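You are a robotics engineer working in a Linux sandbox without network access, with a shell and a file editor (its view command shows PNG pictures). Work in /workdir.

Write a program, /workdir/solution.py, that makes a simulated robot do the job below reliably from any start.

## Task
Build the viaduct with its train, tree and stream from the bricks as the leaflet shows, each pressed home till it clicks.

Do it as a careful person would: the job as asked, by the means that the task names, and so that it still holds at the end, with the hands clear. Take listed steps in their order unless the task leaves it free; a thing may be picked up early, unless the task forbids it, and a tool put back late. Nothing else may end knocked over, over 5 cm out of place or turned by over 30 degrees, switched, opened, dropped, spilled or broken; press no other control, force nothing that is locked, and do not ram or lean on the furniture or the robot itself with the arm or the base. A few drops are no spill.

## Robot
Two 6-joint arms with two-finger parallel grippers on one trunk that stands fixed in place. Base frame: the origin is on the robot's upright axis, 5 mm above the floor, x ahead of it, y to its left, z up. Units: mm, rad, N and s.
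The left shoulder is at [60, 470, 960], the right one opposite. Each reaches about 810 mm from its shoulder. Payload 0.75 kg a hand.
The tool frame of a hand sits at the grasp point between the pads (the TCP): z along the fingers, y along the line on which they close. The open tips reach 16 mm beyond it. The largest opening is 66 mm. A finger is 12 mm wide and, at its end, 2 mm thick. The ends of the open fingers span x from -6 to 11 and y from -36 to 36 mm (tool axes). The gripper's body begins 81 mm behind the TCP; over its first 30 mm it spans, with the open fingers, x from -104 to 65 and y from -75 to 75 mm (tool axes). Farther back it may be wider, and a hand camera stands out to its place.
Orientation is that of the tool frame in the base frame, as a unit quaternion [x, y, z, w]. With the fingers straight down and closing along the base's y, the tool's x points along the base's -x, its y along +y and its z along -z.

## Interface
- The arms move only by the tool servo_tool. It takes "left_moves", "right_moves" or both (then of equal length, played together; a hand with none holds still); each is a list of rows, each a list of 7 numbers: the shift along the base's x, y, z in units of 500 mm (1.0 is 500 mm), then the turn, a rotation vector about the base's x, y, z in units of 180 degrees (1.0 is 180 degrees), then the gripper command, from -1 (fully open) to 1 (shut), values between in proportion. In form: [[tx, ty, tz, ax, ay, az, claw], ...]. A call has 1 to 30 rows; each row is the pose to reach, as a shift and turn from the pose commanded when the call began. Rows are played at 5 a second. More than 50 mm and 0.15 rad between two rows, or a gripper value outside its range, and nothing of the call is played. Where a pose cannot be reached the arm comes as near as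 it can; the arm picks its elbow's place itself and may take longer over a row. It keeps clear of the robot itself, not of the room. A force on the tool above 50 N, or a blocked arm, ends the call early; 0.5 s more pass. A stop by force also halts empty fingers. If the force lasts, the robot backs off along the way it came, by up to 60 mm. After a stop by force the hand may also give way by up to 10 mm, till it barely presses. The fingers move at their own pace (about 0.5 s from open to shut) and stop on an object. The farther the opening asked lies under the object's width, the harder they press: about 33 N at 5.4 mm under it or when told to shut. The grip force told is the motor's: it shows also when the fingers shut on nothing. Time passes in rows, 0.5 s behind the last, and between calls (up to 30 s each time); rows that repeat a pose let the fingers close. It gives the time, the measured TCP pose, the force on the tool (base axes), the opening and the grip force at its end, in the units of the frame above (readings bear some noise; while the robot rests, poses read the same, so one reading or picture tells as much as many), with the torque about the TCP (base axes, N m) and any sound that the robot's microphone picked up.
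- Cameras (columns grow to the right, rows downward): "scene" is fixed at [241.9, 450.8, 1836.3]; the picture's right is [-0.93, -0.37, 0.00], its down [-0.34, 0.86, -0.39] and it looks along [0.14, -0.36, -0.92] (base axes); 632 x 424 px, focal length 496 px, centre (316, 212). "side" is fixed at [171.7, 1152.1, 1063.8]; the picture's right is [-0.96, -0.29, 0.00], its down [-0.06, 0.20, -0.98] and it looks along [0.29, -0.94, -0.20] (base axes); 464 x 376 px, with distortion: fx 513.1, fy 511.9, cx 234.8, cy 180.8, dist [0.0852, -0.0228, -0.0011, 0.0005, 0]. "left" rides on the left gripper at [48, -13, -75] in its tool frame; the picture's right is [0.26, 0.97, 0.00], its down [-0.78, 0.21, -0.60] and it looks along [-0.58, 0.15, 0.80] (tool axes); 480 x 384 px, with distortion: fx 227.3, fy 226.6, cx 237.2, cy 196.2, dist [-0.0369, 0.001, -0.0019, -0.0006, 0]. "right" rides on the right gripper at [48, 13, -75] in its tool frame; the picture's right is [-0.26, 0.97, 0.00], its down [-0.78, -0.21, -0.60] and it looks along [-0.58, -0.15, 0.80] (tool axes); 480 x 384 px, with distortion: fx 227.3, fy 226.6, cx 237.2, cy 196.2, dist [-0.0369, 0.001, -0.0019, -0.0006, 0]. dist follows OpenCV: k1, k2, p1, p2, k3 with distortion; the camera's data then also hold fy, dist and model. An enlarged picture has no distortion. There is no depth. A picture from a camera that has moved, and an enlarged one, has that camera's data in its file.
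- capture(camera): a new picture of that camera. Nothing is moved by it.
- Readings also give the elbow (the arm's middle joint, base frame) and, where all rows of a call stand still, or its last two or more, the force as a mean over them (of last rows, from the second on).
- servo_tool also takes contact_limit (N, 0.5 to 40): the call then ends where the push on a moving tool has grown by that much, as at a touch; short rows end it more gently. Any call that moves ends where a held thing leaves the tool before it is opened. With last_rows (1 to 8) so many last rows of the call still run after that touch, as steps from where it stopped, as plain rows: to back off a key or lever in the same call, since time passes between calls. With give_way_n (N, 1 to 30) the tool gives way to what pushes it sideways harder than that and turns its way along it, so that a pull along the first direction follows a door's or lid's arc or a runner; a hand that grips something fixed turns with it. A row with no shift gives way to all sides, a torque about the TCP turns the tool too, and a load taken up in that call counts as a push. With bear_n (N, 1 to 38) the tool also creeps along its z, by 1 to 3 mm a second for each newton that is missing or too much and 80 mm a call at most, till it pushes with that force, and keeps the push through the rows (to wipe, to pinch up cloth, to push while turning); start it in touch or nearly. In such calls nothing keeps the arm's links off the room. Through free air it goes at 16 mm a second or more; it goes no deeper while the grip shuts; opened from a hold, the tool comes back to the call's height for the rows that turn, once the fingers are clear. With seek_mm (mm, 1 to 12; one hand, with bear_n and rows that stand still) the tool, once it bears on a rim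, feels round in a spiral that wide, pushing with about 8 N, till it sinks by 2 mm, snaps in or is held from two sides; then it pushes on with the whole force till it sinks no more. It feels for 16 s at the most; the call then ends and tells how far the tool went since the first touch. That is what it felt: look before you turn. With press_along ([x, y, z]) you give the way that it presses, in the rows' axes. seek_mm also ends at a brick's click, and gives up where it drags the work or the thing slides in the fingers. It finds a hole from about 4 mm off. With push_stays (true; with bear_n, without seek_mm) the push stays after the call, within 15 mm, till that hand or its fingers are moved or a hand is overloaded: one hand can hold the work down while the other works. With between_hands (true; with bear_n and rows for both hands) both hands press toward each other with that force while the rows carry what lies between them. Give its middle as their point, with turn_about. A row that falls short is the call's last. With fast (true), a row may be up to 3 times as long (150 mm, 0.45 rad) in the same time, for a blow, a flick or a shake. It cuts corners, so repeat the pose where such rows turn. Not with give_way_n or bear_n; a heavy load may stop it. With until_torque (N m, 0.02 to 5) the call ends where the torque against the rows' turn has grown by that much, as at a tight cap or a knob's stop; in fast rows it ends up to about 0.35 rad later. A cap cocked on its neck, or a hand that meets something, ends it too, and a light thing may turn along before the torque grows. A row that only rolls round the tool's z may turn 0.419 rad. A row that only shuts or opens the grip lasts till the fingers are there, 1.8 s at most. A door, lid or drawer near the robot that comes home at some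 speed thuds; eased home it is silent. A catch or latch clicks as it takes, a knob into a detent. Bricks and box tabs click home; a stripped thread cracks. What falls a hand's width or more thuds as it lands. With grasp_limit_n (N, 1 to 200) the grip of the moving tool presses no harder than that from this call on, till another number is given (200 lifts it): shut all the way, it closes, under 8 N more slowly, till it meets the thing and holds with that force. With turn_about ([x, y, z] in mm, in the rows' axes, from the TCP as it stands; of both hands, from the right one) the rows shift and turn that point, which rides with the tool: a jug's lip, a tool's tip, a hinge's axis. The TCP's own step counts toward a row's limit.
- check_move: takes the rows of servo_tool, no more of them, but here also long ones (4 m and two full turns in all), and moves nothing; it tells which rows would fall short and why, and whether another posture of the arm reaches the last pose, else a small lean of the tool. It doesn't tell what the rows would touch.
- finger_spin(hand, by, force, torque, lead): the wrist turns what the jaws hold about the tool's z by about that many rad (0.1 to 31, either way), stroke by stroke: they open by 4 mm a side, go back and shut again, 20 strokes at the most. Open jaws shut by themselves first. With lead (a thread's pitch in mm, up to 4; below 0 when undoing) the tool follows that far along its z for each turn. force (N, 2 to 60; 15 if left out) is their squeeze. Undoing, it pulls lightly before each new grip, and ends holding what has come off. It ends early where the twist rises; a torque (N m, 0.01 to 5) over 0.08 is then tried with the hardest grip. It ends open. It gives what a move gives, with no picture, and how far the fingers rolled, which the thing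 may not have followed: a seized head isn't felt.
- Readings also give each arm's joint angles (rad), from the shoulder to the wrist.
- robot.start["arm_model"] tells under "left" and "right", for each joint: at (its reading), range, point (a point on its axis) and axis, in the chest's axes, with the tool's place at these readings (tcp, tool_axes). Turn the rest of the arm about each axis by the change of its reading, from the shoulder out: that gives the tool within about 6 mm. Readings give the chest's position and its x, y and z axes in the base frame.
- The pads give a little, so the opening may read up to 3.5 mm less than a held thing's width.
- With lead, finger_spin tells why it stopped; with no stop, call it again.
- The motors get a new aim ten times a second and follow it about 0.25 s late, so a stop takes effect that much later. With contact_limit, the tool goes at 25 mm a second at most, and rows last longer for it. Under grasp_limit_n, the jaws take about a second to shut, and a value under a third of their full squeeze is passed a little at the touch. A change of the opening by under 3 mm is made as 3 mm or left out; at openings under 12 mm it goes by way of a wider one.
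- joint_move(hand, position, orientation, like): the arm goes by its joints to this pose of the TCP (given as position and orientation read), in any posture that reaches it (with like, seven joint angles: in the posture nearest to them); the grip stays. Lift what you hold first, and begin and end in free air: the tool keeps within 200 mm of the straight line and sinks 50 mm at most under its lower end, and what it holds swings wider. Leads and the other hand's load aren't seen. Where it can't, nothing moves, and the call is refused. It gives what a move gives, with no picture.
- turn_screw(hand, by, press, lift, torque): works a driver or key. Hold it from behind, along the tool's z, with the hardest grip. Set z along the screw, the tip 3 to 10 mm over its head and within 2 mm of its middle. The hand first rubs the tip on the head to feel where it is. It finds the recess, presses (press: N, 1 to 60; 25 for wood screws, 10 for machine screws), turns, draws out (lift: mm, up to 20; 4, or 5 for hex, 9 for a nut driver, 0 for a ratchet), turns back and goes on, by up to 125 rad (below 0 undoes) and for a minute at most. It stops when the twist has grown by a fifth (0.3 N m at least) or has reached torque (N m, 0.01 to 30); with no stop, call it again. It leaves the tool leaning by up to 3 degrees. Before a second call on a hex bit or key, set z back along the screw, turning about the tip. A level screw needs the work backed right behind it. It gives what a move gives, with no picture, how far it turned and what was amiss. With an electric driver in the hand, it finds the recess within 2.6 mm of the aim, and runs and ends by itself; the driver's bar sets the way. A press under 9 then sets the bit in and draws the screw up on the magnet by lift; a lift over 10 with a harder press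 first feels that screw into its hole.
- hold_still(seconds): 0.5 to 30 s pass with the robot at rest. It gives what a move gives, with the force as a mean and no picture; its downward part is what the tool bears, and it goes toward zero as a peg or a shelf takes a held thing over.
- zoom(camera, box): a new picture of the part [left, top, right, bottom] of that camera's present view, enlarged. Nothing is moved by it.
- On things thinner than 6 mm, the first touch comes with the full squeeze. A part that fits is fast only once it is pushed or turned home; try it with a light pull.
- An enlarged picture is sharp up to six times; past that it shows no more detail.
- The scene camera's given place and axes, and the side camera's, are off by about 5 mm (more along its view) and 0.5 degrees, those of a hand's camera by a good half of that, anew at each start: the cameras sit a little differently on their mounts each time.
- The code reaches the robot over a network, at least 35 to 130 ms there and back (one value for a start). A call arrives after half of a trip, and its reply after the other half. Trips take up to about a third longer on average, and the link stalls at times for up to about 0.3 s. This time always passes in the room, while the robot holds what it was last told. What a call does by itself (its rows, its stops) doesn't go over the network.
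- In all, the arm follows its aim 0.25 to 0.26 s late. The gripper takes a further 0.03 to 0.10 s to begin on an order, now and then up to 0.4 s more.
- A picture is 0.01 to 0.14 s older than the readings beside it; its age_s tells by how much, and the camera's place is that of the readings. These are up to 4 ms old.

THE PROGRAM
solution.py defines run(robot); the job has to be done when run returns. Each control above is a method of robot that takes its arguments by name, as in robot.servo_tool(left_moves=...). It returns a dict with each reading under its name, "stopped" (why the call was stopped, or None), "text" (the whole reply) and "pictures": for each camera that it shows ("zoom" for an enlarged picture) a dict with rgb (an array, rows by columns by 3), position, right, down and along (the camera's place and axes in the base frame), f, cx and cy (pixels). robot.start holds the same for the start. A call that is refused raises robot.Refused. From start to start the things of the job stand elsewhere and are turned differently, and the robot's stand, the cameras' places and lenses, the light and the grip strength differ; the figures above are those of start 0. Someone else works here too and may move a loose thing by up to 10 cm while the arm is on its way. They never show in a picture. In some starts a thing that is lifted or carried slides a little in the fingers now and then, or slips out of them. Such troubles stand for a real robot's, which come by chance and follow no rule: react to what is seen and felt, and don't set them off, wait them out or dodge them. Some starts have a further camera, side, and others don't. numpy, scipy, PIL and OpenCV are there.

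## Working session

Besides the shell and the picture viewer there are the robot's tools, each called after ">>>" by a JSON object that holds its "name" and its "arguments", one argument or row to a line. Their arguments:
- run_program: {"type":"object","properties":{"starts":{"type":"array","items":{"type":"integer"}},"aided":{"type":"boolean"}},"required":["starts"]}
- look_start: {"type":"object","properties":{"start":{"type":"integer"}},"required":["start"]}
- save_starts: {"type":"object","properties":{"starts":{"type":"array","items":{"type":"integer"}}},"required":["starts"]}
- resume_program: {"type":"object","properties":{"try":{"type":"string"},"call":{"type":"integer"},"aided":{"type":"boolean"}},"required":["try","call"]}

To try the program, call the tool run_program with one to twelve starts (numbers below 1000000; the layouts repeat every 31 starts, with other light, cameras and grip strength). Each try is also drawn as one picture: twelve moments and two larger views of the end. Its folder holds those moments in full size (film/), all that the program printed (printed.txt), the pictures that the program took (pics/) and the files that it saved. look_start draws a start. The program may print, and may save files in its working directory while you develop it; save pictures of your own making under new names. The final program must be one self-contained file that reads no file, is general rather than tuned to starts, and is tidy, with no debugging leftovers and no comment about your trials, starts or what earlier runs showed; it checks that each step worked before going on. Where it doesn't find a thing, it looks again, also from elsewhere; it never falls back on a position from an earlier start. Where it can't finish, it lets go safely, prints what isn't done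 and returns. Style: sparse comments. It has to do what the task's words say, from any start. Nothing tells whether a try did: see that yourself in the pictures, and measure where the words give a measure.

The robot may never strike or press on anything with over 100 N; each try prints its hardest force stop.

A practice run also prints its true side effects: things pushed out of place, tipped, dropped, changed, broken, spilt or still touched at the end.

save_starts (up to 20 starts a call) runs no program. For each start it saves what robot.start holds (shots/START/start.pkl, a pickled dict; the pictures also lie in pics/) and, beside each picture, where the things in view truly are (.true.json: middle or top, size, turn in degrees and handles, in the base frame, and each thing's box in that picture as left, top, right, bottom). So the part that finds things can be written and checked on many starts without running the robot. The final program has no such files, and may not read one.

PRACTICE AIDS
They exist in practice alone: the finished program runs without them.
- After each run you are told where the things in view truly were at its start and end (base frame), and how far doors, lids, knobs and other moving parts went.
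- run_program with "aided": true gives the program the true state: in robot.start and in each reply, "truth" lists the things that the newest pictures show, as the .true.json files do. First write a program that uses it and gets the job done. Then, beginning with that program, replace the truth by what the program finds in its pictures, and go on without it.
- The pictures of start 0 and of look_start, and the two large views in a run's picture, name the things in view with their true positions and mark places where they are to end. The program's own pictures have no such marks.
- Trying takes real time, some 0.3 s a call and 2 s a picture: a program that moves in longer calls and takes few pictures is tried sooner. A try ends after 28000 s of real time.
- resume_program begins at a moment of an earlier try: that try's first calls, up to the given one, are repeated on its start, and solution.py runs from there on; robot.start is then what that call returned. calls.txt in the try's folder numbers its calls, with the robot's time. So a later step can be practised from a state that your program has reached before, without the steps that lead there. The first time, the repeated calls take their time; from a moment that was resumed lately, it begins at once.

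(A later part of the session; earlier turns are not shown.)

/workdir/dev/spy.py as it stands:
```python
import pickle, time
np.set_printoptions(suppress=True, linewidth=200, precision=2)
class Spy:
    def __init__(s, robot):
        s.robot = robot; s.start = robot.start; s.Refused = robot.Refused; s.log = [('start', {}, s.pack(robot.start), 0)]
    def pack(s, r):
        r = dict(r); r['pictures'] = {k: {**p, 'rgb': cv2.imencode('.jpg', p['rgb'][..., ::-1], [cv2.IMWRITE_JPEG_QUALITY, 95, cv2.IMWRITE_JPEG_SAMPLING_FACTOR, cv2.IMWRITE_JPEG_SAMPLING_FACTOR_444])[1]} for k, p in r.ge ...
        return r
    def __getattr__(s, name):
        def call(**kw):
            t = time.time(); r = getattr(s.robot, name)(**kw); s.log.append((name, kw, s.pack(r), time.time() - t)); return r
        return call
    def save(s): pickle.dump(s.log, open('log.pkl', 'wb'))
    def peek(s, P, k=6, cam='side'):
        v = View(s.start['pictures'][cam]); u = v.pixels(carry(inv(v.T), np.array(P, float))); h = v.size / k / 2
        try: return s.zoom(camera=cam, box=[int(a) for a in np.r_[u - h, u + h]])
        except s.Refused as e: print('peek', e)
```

>>> {"name": "run_program", "arguments": {
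  "starts": [110,111,112,113,114,115,116,117],
  "aided": true
}}

```text
start 110: the program ran to its end; ended at 932 s after 880 calls; force stops 0; side effects: viaduct on the floor; picture: runs/029_start110/film.png
truly, at the start (base frame, mm): green base plate middle [412.0, 154.0, 753.0], turned 94.0 degrees; beige two-by-two brick middle [534.0, 435.0, 759.0], turned -15.0 degrees; beige two-by-two brick middle [440.0, -8.0, 759.0], turned -98.0 degrees; beige two-by-two brick middle [370.0, -133.0, 759.0], turned 11.0 degrees; grey two-by-two brick middle [648.0, 117.0, 759.0], turned -77.0 degrees; grey two-by-two brick middle [515.0, -153.0, 759.0], turned -167.0 degrees; grey two-by-two brick middle [643.0, 194.0, 759.0], turned -18.0 degrees; beige two-by-six arch brick middle [625.0, 0.0, 759.0], turned -73.0 degrees; beige two-by-six arch brick middle [374.0, -42.0, 759.0], turned -88.0 degrees; dark grey two-by-four building plate middle [476.0, 440.0, 753.0], turned 96.0 degrees; dark grey two-by-four building plate middle [412.0, 436.0, 753.0], turned -90.0 degrees; dark grey two-by-four building plate middle [586.0, 368.0, 753.0], turned 18.0 degrees; black two-by-four brick middle [516.0, -82.0, 759.0], turned -134.0 degrees; yellow two-by-three brick middle [354.0, 319.0, 759.0], turned -101.0 degrees; red two-by-two brick middle [430.0, -82.0, 759.0], turned -53.0 degrees; red two-by-two sloped brick middle [408.0, 350.0, 759.0], turned 144.0 degrees
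truly, at the end (base frame, mm): green base plate middle [431.0, 161.0, 753.0], turned 95.0 degrees; beige two-by-two brick middle [438.0, 258.0, 766.0], turned -175.0 degrees; beige two-by-two brick middle [447.0, 162.0, 766.0], turned -175.0 degrees; beige two-by-two brick middle [456.0, 67.0, 766.0], turned 5.0 degrees; grey two-by-two brick middle [456.0, 67.0, 785.0], turned -85.0 degrees; grey two-by-two brick middle [447.0, 162.0, 785.0], turned -175.0 degrees; grey two-by-two brick middle [438.0, 258.0, 785.0], turned -85.0 degrees; beige two-by-six arch brick middle [452.0, 115.0, 804.0], turned 95.0 degrees; beige two-by-six arch brick middle [443.0, 210.0, 804.0], turned 95.0 degrees; dark grey two-by-four building plate middle [453.0, 99.0, 817.0], turned 95.0 degrees; dark grey two-by-four building plate middle [441.0, 226.0, 817.0], turned 95.0 degrees; dark grey two-by-four building plate middle [447.0, 162.0, 817.0], turned 95.0 degrees; black two-by-four brick middle [449.0, 147.0, 830.0], turned -85.0 degrees; yellow two-by-three brick middle [442.0, 218.0, 830.0], turned -85.0 degrees; red two-by-two brick middle [447.0, 163.0, 849.0], turned -84.0 degrees; red two-by-two sloped brick middle [450.0, 131.0, 849.0], turned -85.0 degrees
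While setting the grey brick in place: it slipped out of the fingers. Looking again.
While setting the arch in place: the arch is not where it was. Looking again.
While setting the deck plate in place: it slipped out of the fingers. Looking again.
While setting the deck plate in place: the studs seen belong to another piece. Looking again.
While setting the black brick in place: it slipped out of the fingers. Looking again.
While setting the blue plate in place: it slipped out of the fingers. Looking again.
While setting the blue plate in place: the blue plate is not where it was. Looking again.
While setting the blue plate in place: none is seen within reach. Looking again.
While setting the blue plate in place: none is seen within reach. Looking again.
EXC t_moves(self.site, self.hands)), None)
  File "solution.py", line 1956, in next_moves
    if _NONE[0]>2: raise RuntimeError('stuck')
                   ^^^^^^^^^^^^^^^^^^^^^^^^^^^
RuntimeError: stuck

start 111: the program ran to its end; ended at 936 s after 848 calls; force stops 0; side effects: none; picture: runs/029_start111/film.png
truly, at the start (base frame, mm): green base plate middle [336.0, 59.0, 757.0], turned 91.0 degrees; beige two-by-two brick middle [441.0, 138.0, 764.0], turned 174.0 degrees; beige two-by-two brick middle [267.0, -245.0, 764.0], turned 52.0 degrees; beige two-by-two brick middle [573.0, -137.0, 764.0], turned 102.0 degrees; grey two-by-two brick middle [537.0, -16.0, 764.0], turned 30.0 degrees; grey two-by-two brick middle [407.0, -176.0, 764.0], turned -110.0 degrees; grey two-by-two brick middle [590.0, 54.0, 764.0], turned 1.0 degrees; beige two-by-six arch brick middle [342.0, -184.0, 764.0], turned -95.0 degrees; beige two-by-six arch brick middle [286.0, -116.0, 764.0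], turned -97.0 degrees; dark grey two-by-four building plate middle [479.0, 319.0, 757.0], turned 124.0 degrees; dark grey two-by-four building plate middle [388.0, 385.0, 757.0], turned -92.0 degrees; dark grey two-by-four building plate middle [579.0, 235.0, 757.0], turned -68.0 degrees; black two-by-four brick middle [469.0, -142.0, 764.0], turned 87.0 degrees; yellow two-by-three brick middle [338.0, 325.0, 764.0], turned -4.0 degrees; red two-by-two brick middle [518.0, -218.0, 764.0], turned 121.0 degrees; red two-by-two sloped brick middle [563.0, 345.0, 764.0], turned -42.0 degrees
truly, at the end (base frame, mm): green base plate middle [356.0, 90.0, 767.0], turned 93.0 degrees; beige two-by-two brick middle [366.0, 185.0, 788.0], turned 93.0 degrees; beige two-by-two brick middle [372.0, 90.0, 780.0], turned -87.0 degrees; beige two-by-two brick middle [377.0, -6.0, 771.0], turned -177.0 degrees; grey two-by-two brick middle [366.0, 183.0, 807.0], turned 93.0 degrees; grey two-by-two brick middle [372.0, 88.0, 799.0], turned 3.0 degrees; grey two-by-two brick middle [378.0, -7.0, 791.0], turned -177.0 degrees; beige two-by-six arch brick middle [375.0, 39.0, 814.0], turned 93.0 degrees; beige two-by-six arch brick middle [369.0, 134.0, 822.0], turned -87.0 degrees; dark grey two-by-four building plate middle [369.0, 149.0, 836.0], turned -87.0 degrees; dark grey two-by-four building plate middle [371.0, 100.0, 836.0], turned -87.0 degrees; dark grey two-by-four building plate middle [581.0, 237.0, 757.0], turned -68.0 degrees; black two-by-four brick middle [469.0, -143.0, 764.0], turned 87.0 degrees; yellow two-by-three brick middle [337.0, 324.0, 764.0], turned -4.0 degrees; red two-by-two brick middle [518.0, -219.0, 764.0], turned 122.0 degrees; red two-by-two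 sloped brick middle [563.0, 344.0, 764.0], turned -41.0 degrees
While setting the grey brick in place: it slipped out of the fingers. Looking again.
While setting the deck plate in place: it slipped out of the fingers. Looking again.
While setting the deck plate in place: something is in the way. Looking again.
While setting the deck plate in place: something is in the way. Looking again.
While setting the deck plate in place: something is in the way. Looking again.
While setting the deck plate in place: something is in the way. Looking again.
While setting the deck plate in place: something is in the way. Looking again.
While setting the deck plate in place: something is in the way. Looking again.
While setting the deck plate in place: something is in the way. Looking again.
While setting the deck plate in place: none is seen within reach. Looking again.
While setting the deck plate in place: none is seen within reach. Looking again.
EXC t_moves(self.site, self.hands)), None)
  File "solution.py", line 1956, in next_moves
    if _NONE[0]>2: raise RuntimeError('stuck')
                   ^^^^^^^^^^^^^^^^^^^^^^^^^^^
RuntimeError: stuck

start 112: the program ran to its end; ended at 1352 s after 1203 calls; force stops 0; side effects: none; picture: runs/029_start112/film.png
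truly, at the start (base frame, mm): green base plate middle [359.0, 62.0, 749.0], turned 95.0 degrees; beige two-by-two brick middle [432.0, 225.0, 755.0], turned -108.0 degrees; beige two-by-two brick middle [392.0, -225.0, 755.0], turned -32.0 degrees; beige two-by-two brick middle [504.0, -52.0, 755.0], turned 98.0 degrees; grey two-by-two brick middle [498.0, 10.0, 755.0], turned -86.0 degrees; grey two-by-two brick middle [327.0, -252.0, 755.0], turned -157.0 degrees; grey two-by-two brick middle [564.0, 57.0, 755.0], turned 171.0 degrees; beige two-by-six arch brick middle [592.0, -85.0, 755.0], turned 72.0 degrees; beige two-by-six arch brick middle [322.0, -133.0, 755.0], turned -87.0 degrees; dark grey two-by-four building plate middle [412.0, 301.0, 749.0], turned -82.0 degrees; dark grey two-by-four building plate middle [468.0, 377.0, 749.0], turned -14.0 degrees; dark grey two-by-four building plate middle [564.0, 291.0, 749.0], turned -128.0 degrees; black two-by-four brick middle [508.0, -129.0, 755.0], turned 96.0 degrees; yellow two-by-three brick middle [291.0, 269.0, 755.0], turned 144.0 degrees; red two-by-two brick middle [612.0, -184.0, 755.0], turned -1.0 degrees; red two-by-two sloped brick middle [563.0, 368.0, 755.0], turned 85.0 degrees
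truly, at the end (base frame, mm): green base plate middle [419.0, 59.0, 749.0], turned 97.0 degrees; beige two-by-two brick middle [423.0, 157.0, 761.0], turned 7.0 degrees; beige two-by-two brick middle [435.0, 61.0, 761.0], turned 97.0 degrees; beige two-by-two brick middle [447.0, -34.0, 761.0], turned 97.0 degrees; grey two-by-two brick middle [447.0, -34.0, 781.0], turned 7.0 degrees; grey two-by-two brick middle [435.0, 61.0, 781.0], turned 97.0 degrees; grey two-by-two brick middle [423.0, 157.0, 781.0], turned 7.0 degrees; beige two-by-six arch brick middle [441.0, 14.0, 800.0], turned 97.0 degrees; beige two-by-six arch brick middle [429.0, 109.0, 800.0], turned 97.0 degrees; dark grey two-by-four building plate middle [435.0, 61.0, 813.0], turned -83.0 degrees; dark grey two-by-four building plate middle [427.0, 125.0, 813.0], turned -83.0 degrees; dark grey two-by-four building plate middle [443.0, -2.0, 813.0], turned -83.0 degrees; black two-by-four brick middle [437.0, 46.0, 825.0], turned 97.0 degrees; yellow two-by-three brick middle [428.0, 117.0, 825.0], turned 97.0 degrees; red two-by-two brick middle [435.0, 61.0, 845.0], turned 97.0 degrees; red two-by-two sloped brick middle [439.0, 30.0, 845.0], turned -83.0 degrees
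While setting the beige brick in place: it slipped out of the fingers. Looking again.
While setting the grey brick in place: no studs where the grey brick should be. Looking again.
While setting the arch in place: it slipped out of the fingers. Looking again.
While setting the arch in place: the arch is not where it was. Looking again.
While setting the deck plate in place: it slipped out of the fingers. Looking again.
While setting the deck plate in place: the studs seen belong to another piece. Looking again.
While setting the red slope in place: it slipped out of the fingers. Looking again.
While setting the red slope in place: the fingers did not get hold of it. Looking again.
While setting the blue plate in place: it slipped out of the fingers. Looking again.
While setting the blue plate in place: the blue plate is not where it was. Looking again.
While setting the blue plate in place: the fingers did not get hold of it. Looking again.
While setting the blue plate in place: the fingers did not get hold of it. Looking again.
While setting the blue plate in place: the fingers did not get hold of it. Looking again.
While setting the blue plate in place: the fingers did not get hold of it. Looking again.
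While setting the blue plate in place: none is seen within reach. Looking again.
While setting the blue plate in place: none is seen within reach. Looking again.
EXC t_moves(self.site, self.hands)), None)
  File "solution.py", line 1956, in next_moves
    if _NONE[0]>2: raise RuntimeError('stuck')
                   ^^^^^^^^^^^^^^^^^^^^^^^^^^^
RuntimeError: stuck

start 113: the program ran to its end; ended at 382 s after 336 calls; force stops 0; side effects: none; picture: runs/029_start113/film.png
truly, at the start (base frame, mm): green base plate middle [370.0, 60.0, 741.0], turned 95.0 degrees; beige two-by-two brick middle [568.0, 281.0, 747.0], turned 21.0 degrees; beige two-by-two brick middle [465.0, -177.0, 747.0], turned 91.0 degrees; beige two-by-two brick middle [460.0, -117.0, 747.0], turned 28.0 degrees; grey two-by-two brick middle [460.0, 143.0, 747.0], turned -21.0 degrees; grey two-by-two brick middle [531.0, -52.0, 747.0], turned 107.0 degrees; grey two-by-two brick middle [577.0, 106.0, 747.0], turned 96.0 degrees; beige two-by-six arch brick middle [404.0, -194.0, 747.0], turned -84.0 degrees; beige two-by-six arch brick middle [336.0, -137.0, 747.0], turned -86.0 degrees; dark grey two-by-four building plate middle [566.0, 396.0, 741.0], turned 171.0 degrees; dark grey two-by-four building plate middle [410.0, 345.0, 741.0], turned 160.0 degrees; dark grey two-by-four building plate middle [488.0, 363.0, 741.0], turned 101.0 degrees; black two-by-four brick middle [585.0, -124.0, 747.0], turned -6.0 degrees; yellow two-by-three brick middle [486.0, 266.0, 747.0], turned -93.0 degrees; red two-by-two brick middle [486.0, -241.0, 747.0], turned -45.0 degrees; red two-by-two sloped brick middle [348.0, 207.0, 747.0], turned -69.0 degrees
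truly, at the end (base frame, mm): green base plate middle [374.0, 64.0, 741.0], turned 96.0 degrees; beige two-by-two brick middle [380.0, 161.0, 754.0], turned -84.0 degrees; beige two-by-two brick middle [390.0, 66.0, 754.0], turned -174.0 degrees; beige two-by-two brick middle [399.0, -30.0, 754.0], turned 96.0 degrees; grey two-by-two brick middle [380.0, 161.0, 773.0], turned 6.0 degrees; grey two-by-two brick middle [491.0, -46.0, 747.0], turned 66.0 degrees; grey two-by-two brick middle [390.0, 66.0, 773.0], turned 96.0 degrees; beige two-by-six arch brick middle [404.0, -194.0, 747.0], turned -84.0 degrees; beige two-by-six arch brick middle [336.0, -137.0, 747.0], turned -86.0 degrees; dark grey two-by-four building plate middle [566.0, 396.0, 741.0], turned 171.0 degrees; dark grey two-by-four building plate middle [410.0, 345.0, 741.0], turned 160.0 degrees; dark grey two-by-four building plate middle [488.0, 363.0, 741.0], turned 101.0 degrees; black two-by-four brick middle [585.0, -124.0, 747.0], turned -6.0 degrees; yellow two-by-three brick middle [486.0, 266.0, 747.0], turned -93.0 degrees; red two-by-two brick middle [486.0, -241.0, 747.0], turned -45.0 degrees; red two-by-two sloped brick middle [348.0, 207.0, 747.0], turned -69.0 degrees
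While setting the beige brick in place: no studs where the beige brick should be. Looking again.
While setting the grey brick in place: it slipped out of the fingers. Looking again.
While setting the grey brick in place: the fingers did not get hold of it. Looking again.
While setting the grey brick in place: the studs seen belong to another piece. Looking again.
While setting the grey brick in place: the studs seen belong to another piece. Looking again.
While setting the grey brick in place: the studs seen belong to another piece. Looking again.
Not finished: setting the grey brick in place failed. Still to add: grey brick, arch, arch, deck plate, deck plate, deck plate, yellow brick, black brick, red brick, red slope, white plate, blue plate, brown round brick, lime round brick.

start 114: the program ran to its end; ended at 1000 s after 966 calls; force stops 0; side effects: none; picture: runs/029_start114/film.png
truly, at the start (base frame, mm): green base plate middle [371.0, 99.0, 745.0], turned 77.0 degrees; beige two-by-two brick middle [635.0, 361.0, 751.0], turned -56.0 degrees; beige two-by-two brick middle [478.0, -91.0, 751.0], turned 112.0 degrees; beige two-by-two brick middle [402.0, -93.0, 751.0], turned -127.0 degrees; grey two-by-two brick middle [488.0, 7.0, 751.0], turned -104.0 degrees; grey two-by-two brick middle [476.0, -157.0, 751.0], turned 165.0 degrees; grey two-by-two brick middle [603.0, 83.0, 751.0], turned 40.0 degrees; beige two-by-six arch brick middle [322.0, -152.0, 751.0], turned -103.0 degrees; beige two-by-six arch brick middle [276.0, -77.0, 751.0], turned -105.0 degrees; dark grey two-by-four building plate middle [633.0, 302.0, 745.0], turned 168.0 degrees; dark grey two-by-four building plate middle [528.0, 362.0, 745.0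], turned 110.0 degrees; dark grey two-by-four building plate middle [630.0, 237.0, 745.0], turned 168.0 degrees; black two-by-four brick middle [527.0, -225.0, 751.0], turned -53.0 degrees; yellow two-by-three brick middle [374.0, 358.0, 751.0], turned -117.0 degrees; red two-by-two brick middle [354.0, -226.0, 751.0], turned -20.0 degrees; red two-by-two sloped brick middle [431.0, 278.0, 751.0], turned 83.0 degrees
truly, at the end (base frame, mm): green base plate middle [369.0, 115.0, 745.0], turned 77.0 degrees; beige two-by-two brick middle [407.0, 205.0, 757.0], turned -103.0 degrees; beige two-by-two brick middle [363.0, 18.0, 757.0], turned 167.0 degrees; beige two-by-two brick middle [385.0, 111.0, 757.0], turned 167.0 degrees; grey two-by-two brick middle [407.0, 205.0, 777.0], turned 167.0 degrees; grey two-by-two brick middle [363.0, 18.0, 777.0], turned 167.0 degrees; grey two-by-two brick middle [385.0, 111.0, 777.0], turned -13.0 degrees; beige two-by-six arch brick middle [374.0, 65.0, 796.0], turned 77.0 degrees; beige two-by-six arch brick middle [396.0, 158.0, 796.0], turned 77.0 degrees; dark grey two-by-four building plate middle [385.0, 111.0, 809.0], turned 77.0 degrees; dark grey two-by-four building plate middle [399.0, 174.0, 809.0], turned -103.0 degrees; dark grey two-by-four building plate middle [370.0, 49.0, 809.0], turned 77.0 degrees; black two-by-four brick middle [381.0, 96.0, 821.0], turned 77.0 degrees; yellow two-by-three brick middle [397.0, 166.0, 821.0], turned 77.0 degrees; red two-by-two brick middle [384.0, 111.0, 841.0], turned -103.0 degrees; red two-by-two sloped brick middle [383.0, 107.0, 864.0], turned -103.0 degrees
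While setting the beige brick in place: it slipped out of the fingers. Looking again.
While setting the beige brick in place: the beige brick is not where it was. Looking again.
While setting the grey brick in place: no studs where the grey brick should be. Looking again.
While setting the arch in place: it slipped out of the fingers. Looking again.
While setting the arch in place: the arch is not where it was. Looking again.
While setting the deck plate in place: it slipped out of the fingers. Looking again.
While setting the red slope in place: it slipped out of the fingers. Looking again.
While setting the red slope in place: no studs where the red slope should be. Looking again.
While setting the red slope in place: none is seen within reach. Looking again.
While setting the red slope in place: none is seen within reach. Looking again.
EXC t_moves(self.site, self.hands)), None)
  File "solution.py", line 1956, in next_moves
    if _NONE[0]>2: raise RuntimeError('stuck')
                   ^^^^^^^^^^^^^^^^^^^^^^^^^^^
RuntimeError: stuck

start 115: the program ran to its end; ended at 728 s after 698 calls; force stops 0; side effects: none; picture: runs/029_start115/film.png
truly, at the start (base frame, mm): green base plate middle [348.0, 182.0, 750.0], turned 98.0 degrees; beige two-by-two brick middle [506.0, 514.0, 756.0], turned 151.0 degrees; beige two-by-two brick middle [479.0, -101.0, 756.0], turned 12.0 degrees; beige two-by-two brick middle [586.0, 98.0, 756.0], turned 58.0 degrees; grey two-by-two brick middle [518.0, 134.0, 756.0], turned -77.0 degrees; grey two-by-two brick middle [397.0, -78.0, 756.0], turned -80.0 degrees; grey two-by-two brick middle [441.0, 248.0, 756.0], turned -175.0 degrees; beige two-by-six arch brick middle [336.0, -130.0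, 756.0], turned -174.0 degrees; beige two-by-six arch brick middle [358.0, 23.0, 756.0], turned 26.0 degrees; dark grey two-by-four building plate middle [454.0, 427.0, 750.0], turned 63.0 degrees; dark grey two-by-four building plate middle [331.0, 464.0, 750.0], turned -86.0 degrees; dark grey two-by-four building plate middle [542.0, 390.0, 750.0], turned -175.0 degrees; black two-by-four brick middle [451.0, 58.0, 756.0], turned -87.0 degrees; yellow two-by-three brick middle [253.0, 462.0, 756.0], turned -160.0 degrees; red two-by-two brick middle [571.0, -80.0, 756.0], turned 104.0 degrees; red two-by-two sloped brick middle [383.0, 337.0, 756.0], turned 156.0 degrees
truly, at the end (base frame, mm): green base plate middle [338.0, 191.0, 750.0], turned 97.0 degrees; beige two-by-two brick middle [335.0, 94.0, 763.0], turned 7.0 degrees; beige two-by-two brick middle [310.0, 285.0, 763.0], turned 7.0 degrees; beige two-by-two brick middle [322.0, 189.0, 763.0], turned -83.0 degrees; grey two-by-two brick middle [322.0, 189.0, 782.0], turned -83.0 degrees; grey two-by-two brick middle [310.0, 285.0, 782.0], turned 97.0 degrees; grey two-by-two brick middle [335.0, 94.0, 782.0], turned -83.0 degrees; beige two-by-six arch brick middle [328.0, 142.0, 801.0], turned 97.0 degrees; beige two-by-six arch brick middle [405.0, 113.0, 761.0], turned -75.0 degrees; dark grey two-by-four building plate middle [454.0, 427.0, 750.0], turned 63.0 degrees; dark grey two-by-four building plate middle [331.0, 464.0, 750.0], turned -86.0 degrees; dark grey two-by-four building plate middle [542.0, 390.0, 750.0], turned -175.0 degrees; black two-by-four brick middle [453.0, 58.0, 756.0], turned -89.0 degrees; yellow two-by-three brick middle [253.0, 462.0, 756.0], turned -160.0 degrees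; red two-by-two brick middle [571.0, -80.0, 756.0], turned 104.0 degrees; red two-by-two sloped brick middle [383.0, 337.0, 756.0], turned 156.0 degrees
While setting the beige brick in place: it lies askew in the fingers. Looking again.
While setting the arch in place: it slipped out of the fingers. Looking again.
While setting the arch in place: the studs seen belong to another piece. Looking again.
While setting the arch in place: the arch is not where it was. Looking again.
While setting the arch in place: the studs seen belong to another piece. Looking again.
While setting the arch in place: the arch is not where it was. Looking again.
While setting the arch in place: the studs seen belong to another piece. Looking again.
While setting the arch in place: the arch is not where it was. Looking again.
While setting the arch in place: the arch is not where it was. Looking again.
While setting the arch in place: the studs seen belong to another piece. Looking again.
While setting the arch in place: the arch is not where it was. Looking again.
While setting the arch in place: the studs seen belong to another piece. Looking again.
While setting the arch in place: the studs seen belong to another piece. Looking again.
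While setting the arch in place: the arch is not where it was. Looking again.
While setting the arch in place: the arch is not where it was. Looking again.
While setting the arch in place: the studs seen belong to another piece. Looking again.
While setting the arch in place: the arch is not where it was. Looking again.
While setting the arch in place: the studs seen belong to another piece. Looking again.
While setting the arch in place: the studs seen belong to another piece. Looking again.
While setting the arch in place: the studs seen belong to another piece. Looking again.
While setting the arch in place: the studs seen belong to another piece. Looking again.
While setting the arch in place: the studs seen belong to another piece. Looking again.
While setting the arch in place: the arch is not where it was. Looking again.
While setting the arch in place: the studs seen belong to another piece. Looking again.
Not finished: setting the arch in place failed. Still to add: arch, deck plate, deck plate, deck plate, yellow brick, black brick, red brick, red slope, white plate, blue plate, brown round brick, lime round brick.

start 116: the program ran to its end; ended at 772 s after 709 calls; force stops 14, the hardest at 64 N; side effects: viaduct on the floor; viaduct on the floor; viaduct is still touched; viaduct is still touched; picture: runs/029_start116/film.png
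truly, at the start (base frame, mm): green base plate middle [371.0, 91.0, 746.0], turned 91.0 degrees; beige two-by-two brick middle [457.0, 260.0, 752.0], turned 66.0 degrees; beige two-by-two brick middle [330.0, -232.0, 752.0], turned 91.0 degrees; beige two-by-two brick middle [557.0, -43.0, 752.0], turned 62.0 degrees; grey two-by-two brick middle [538.0, 173.0, 752.0], turned 155.0 degrees; grey two-by-two brick middle [581.0, -185.0, 752.0], turned 25.0 degrees; grey two-by-two brick middle [607.0, 118.0, 752.0], turned -79.0 degrees; beige two-by-six arch brick middle [385.0, -164.0, 752.0], turned -89.0 degrees; beige two-by-six arch brick middle [322.0, -102.0, 752.0], turned -91.0 degrees; dark grey two-by-four building plate middle [536.0, 384.0, 746.0], turned -168.0 degrees; dark grey two-by-four building plate middle [336.0, 378.0, 746.0], turned 77.0 degrees; dark grey two-by-four building plate middle [512.0, 309.0, 746.0], turned -92.0 degrees; black two-by-four brick middle [480.0, -96.0, 752.0], turned -168.0 degrees; yellow two-by-three brick middle [333.0, 238.0, 752.0], turned -14.0 degrees; red two-by-two brick middle [484.0, -210.0, 752.0], turned -37.0 degrees; red two-by-two sloped brick middle [591.0, 307.0, 752.0], turned -160.0 degrees
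truly, at the end (base frame, mm): green base plate middle [350.0, 372.0, 757.0], turned -105.0 degrees; beige two-by-two brick middle [310.0, 286.0, 785.0], turned -105.0 degrees; beige two-by-two brick middle [334.0, 378.0, 769.0], turned -14.0 degrees; beige two-by-two brick middle [358.0, 469.0, 753.0], turned -105.0 degrees; grey two-by-two brick middle [311.0, 289.0, 804.0], turned -14.0 degrees; grey two-by-two brick middle [359.0, 473.0, 772.0], turned 166.0 degrees; grey two-by-two brick middle [335.0, 381.0, 788.0], turned 75.0 degrees; beige two-by-six arch brick middle [347.0, 430.0, 799.0], turned 75.0 degrees; beige two-by-six arch brick middle [323.0, 338.0, 815.0], turned -105.0 degrees; dark grey two-by-four building plate middle [335.0, 386.0, 820.0], turned 75.0 degrees; dark grey two-by-four building plate middle [335.0, 387.0, 826.0], turned 75.0 degrees; dark grey two-by-four building plate middle [319.0, 325.0, 831.0], turned -105.0 degrees; black two-by-four brick middle [481.0, -96.0, 752.0], turned -168.0 degrees; yellow two-by-three brick middle [369.0, 288.0, 752.0], turned 0.0 degrees; red two-by-two brick middle [484.0, -210.0, 752.0], turned -37.0 degrees; red two-by-two sloped brick middle [591.0, 307.0, 752.0], turned -160.0 degrees
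 the force on the tool passed its limit at 58 N (the readings are from after the stop); the commanded pose is now the measured one. Looking again.
While setting the deck plate in place: stopped in row 5 (left hand): the force on the tool passed its limit at 58 N (the readings are from after the stop); the commanded pose is now the measured one. Looking again.
While setting the deck plate in place: stopped in row 4 (left hand): the force on the tool passed its limit at 55 N (the readings are from after the stop); the commanded pose is now the measured one. Looking again.
While setting the deck plate in place: stopped in row 5 (left hand): the force on the tool passed its limit at 55 N (the readings are from after the stop); the commanded pose is now the measured one. Looking again.
While setting the deck plate in place: stopped in row 5 (left hand): the force on the tool passed its limit at 58 N (the readings are from after the stop); the commanded pose is now the measured one. Looking again.
While setting the deck plate in place: stopped in row 5 (left hand): the force on the tool passed its limit at 50 N (the readings are from after the stop); the commanded pose is now the measured one. Looking again.
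While setting the deck plate in place: stopped in row 4 (left hand): the force on the tool passed its limit at 52 N (the readings are from after the stop); the commanded pose is now the measured one. Looking again.
While setting the deck plate in place: stopped in row 4 (left hand): the force on the tool passed its limit at 52 N (the readings are from after the stop); the commanded pose is now the measured one. Looking again.
While setting the deck plate in place: stopped in row 4 (left hand): the force on the tool passed its limit at 52 N (the readings are from after the stop); the commanded pose is now the measured one. Looking again.
While setting the deck plate in place: stopped in row 4 (left hand): the force on the tool passed its limit at 53 N (the readings are from after the stop); the commanded pose is now the measured one. Looking again.
While setting the deck plate in place: stopped in row 4 (left hand): the force on the tool passed its limit at 50 N (the readings are from after the stop); the commanded pose is now the measured one. Looking again.
Not finished: setting the deck plate in place failed. Still to add: deck plate, deck plate, yellow brick, black brick, red brick, red slope, white plate, blue plate, brown round brick, lime round brick.

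start 117: the program ran to its end; ended at 902 s after 705 calls; force stops 0; side effects: none; picture: runs/029_start117/film.png
truly, at the start (base frame, mm): green base plate middle [418.0, 10.0, 742.0], turned 80.0 degrees; beige two-by-two brick middle [473.0, 153.0, 748.0], turned -68.0 degrees; beige two-by-two brick middle [514.0, -271.0, 748.0], turned 168.0 degrees; beige two-by-two brick middle [438.0, -312.0, 748.0], turned -165.0 degrees; grey two-by-two brick middle [538.0, 109.0, 748.0], turned 41.0 degrees; grey two-by-two brick middle [565.0, -346.0, 748.0], turned 75.0 degrees; grey two-by-two brick middle [590.0, -108.0, 748.0], turned 49.0 degrees; beige two-by-six arch brick middle [404.0, -166.0, 748.0], turned -102.0 degrees; beige two-by-six arch brick middle [333.0, -170.0, 748.0], turned -102.0 degrees; dark grey two-by-four building plate middle [680.0, 248.0, 742.0], turned 26.0 degrees; dark grey two-by-four building plate middle [445.0, 243.0, 742.0], turned -8.0 degrees; dark grey two-by-four building plate middle [623.0, 181.0, 742.0], turned -13.0 degrees; black two-by-four brick middle [557.0, -226.0, 748.0], turned -23.0 degrees; yellow two-by-three brick middle [516.0, 232.0, 748.0], turned -76.0 degrees; red two-by-two brick middle [380.0, -254.0, 748.0], turned -96.0 degrees; red two-by-two sloped brick middle [417.0, 323.0, 748.0], turned -156.0 degrees
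truly, at the end (base frame, mm): green base plate middle [406.0, 16.0, 742.0], turned 77.0 degrees; beige two-by-two brick middle [444.0, 106.0, 755.0], turned -13.0 degrees; beige two-by-two brick middle [399.0, -81.0, 755.0], turned 167.0 degrees; beige two-by-two brick middle [421.0, 12.0, 755.0], turned 167.0 degrees; grey two-by-two brick middle [444.0, 106.0, 774.0], turned 167.0 degrees; grey two-by-two brick middle [421.0, 12.0, 774.0], turned 167.0 degrees; grey two-by-two brick middle [399.0, -81.0, 774.0], turned 77.0 degrees; beige two-by-six arch brick middle [410.0, -34.0, 793.0], turned -103.0 degrees; beige two-by-six arch brick middle [432.0, 59.0, 793.0], turned 77.0 degrees; dark grey two-by-four building plate middle [406.0, -50.0, 806.0], turned 77.0 degrees; dark grey two-by-four building plate middle [436.0, 75.0, 806.0], turned -103.0 degrees; dark grey two-by-four building plate middle [421.0, 12.0, 806.0], turned -103.0 degrees; black two-by-four brick middle [418.0, -3.0, 819.0], turned 77.0 degrees; yellow two-by-three brick middle [434.0, 67.0, 819.0], turned -103.0 degrees; red two-by-two brick middle [421.0, 12.0, 838.0], turned 166.0 degrees; red two-by-two sloped brick middle [414.0, -19.0, 838.0], turned -103.0 degrees
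While setting the grey brick in place: no studs where the grey brick should be. Looking again.
While setting the grey brick in place: it slipped out of the fingers. Looking again.
While setting the grey brick in place: the grey brick is not where it was. Looking again.
While setting the arch in place: it slipped out of the fingers. Looking again.
While setting the yellow brick in place: it slipped out of the fingers. Looking again.
While setting the white plate in place: it slipped out of the fingers. Looking again.
```

```bash
cd /workdir && ls && wc -l src/*.py && cat mk.sh && ls runs 2>/dev/null | tail -5
```

```text
__pycache__
dev
mk.sh
pics
runs
shots
solution.py
src
start0
  221 src/a_base.py
  198 src/b_vision.py
  264 src/c_arm.py
  371 src/d_survey.py
  166 src/e_sight.py
  249 src/f_plan.py
  368 src/g_build.py
 1837 total
#!/bin/bash
# mk.sh [RUN CALL] : dev build (trace.txt, log.pkl, ck.pkl), optionally resuming; EXTRA=file appends dev code
cd /workdir; cat src/*.py dev/spy.py dev/trace.py > solution.py
if [ -n "$1" ]; then echo "RESUME=('$1',$2)"; else echo "RESUME=None"; fi >> solution.py
[ -n "$EXTRA" ] && cat $EXTRA >> solution.py
python3 -m py_compile solution.py && echo built
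029_start113
029_start114
029_start115
029_start116
029_start117
```

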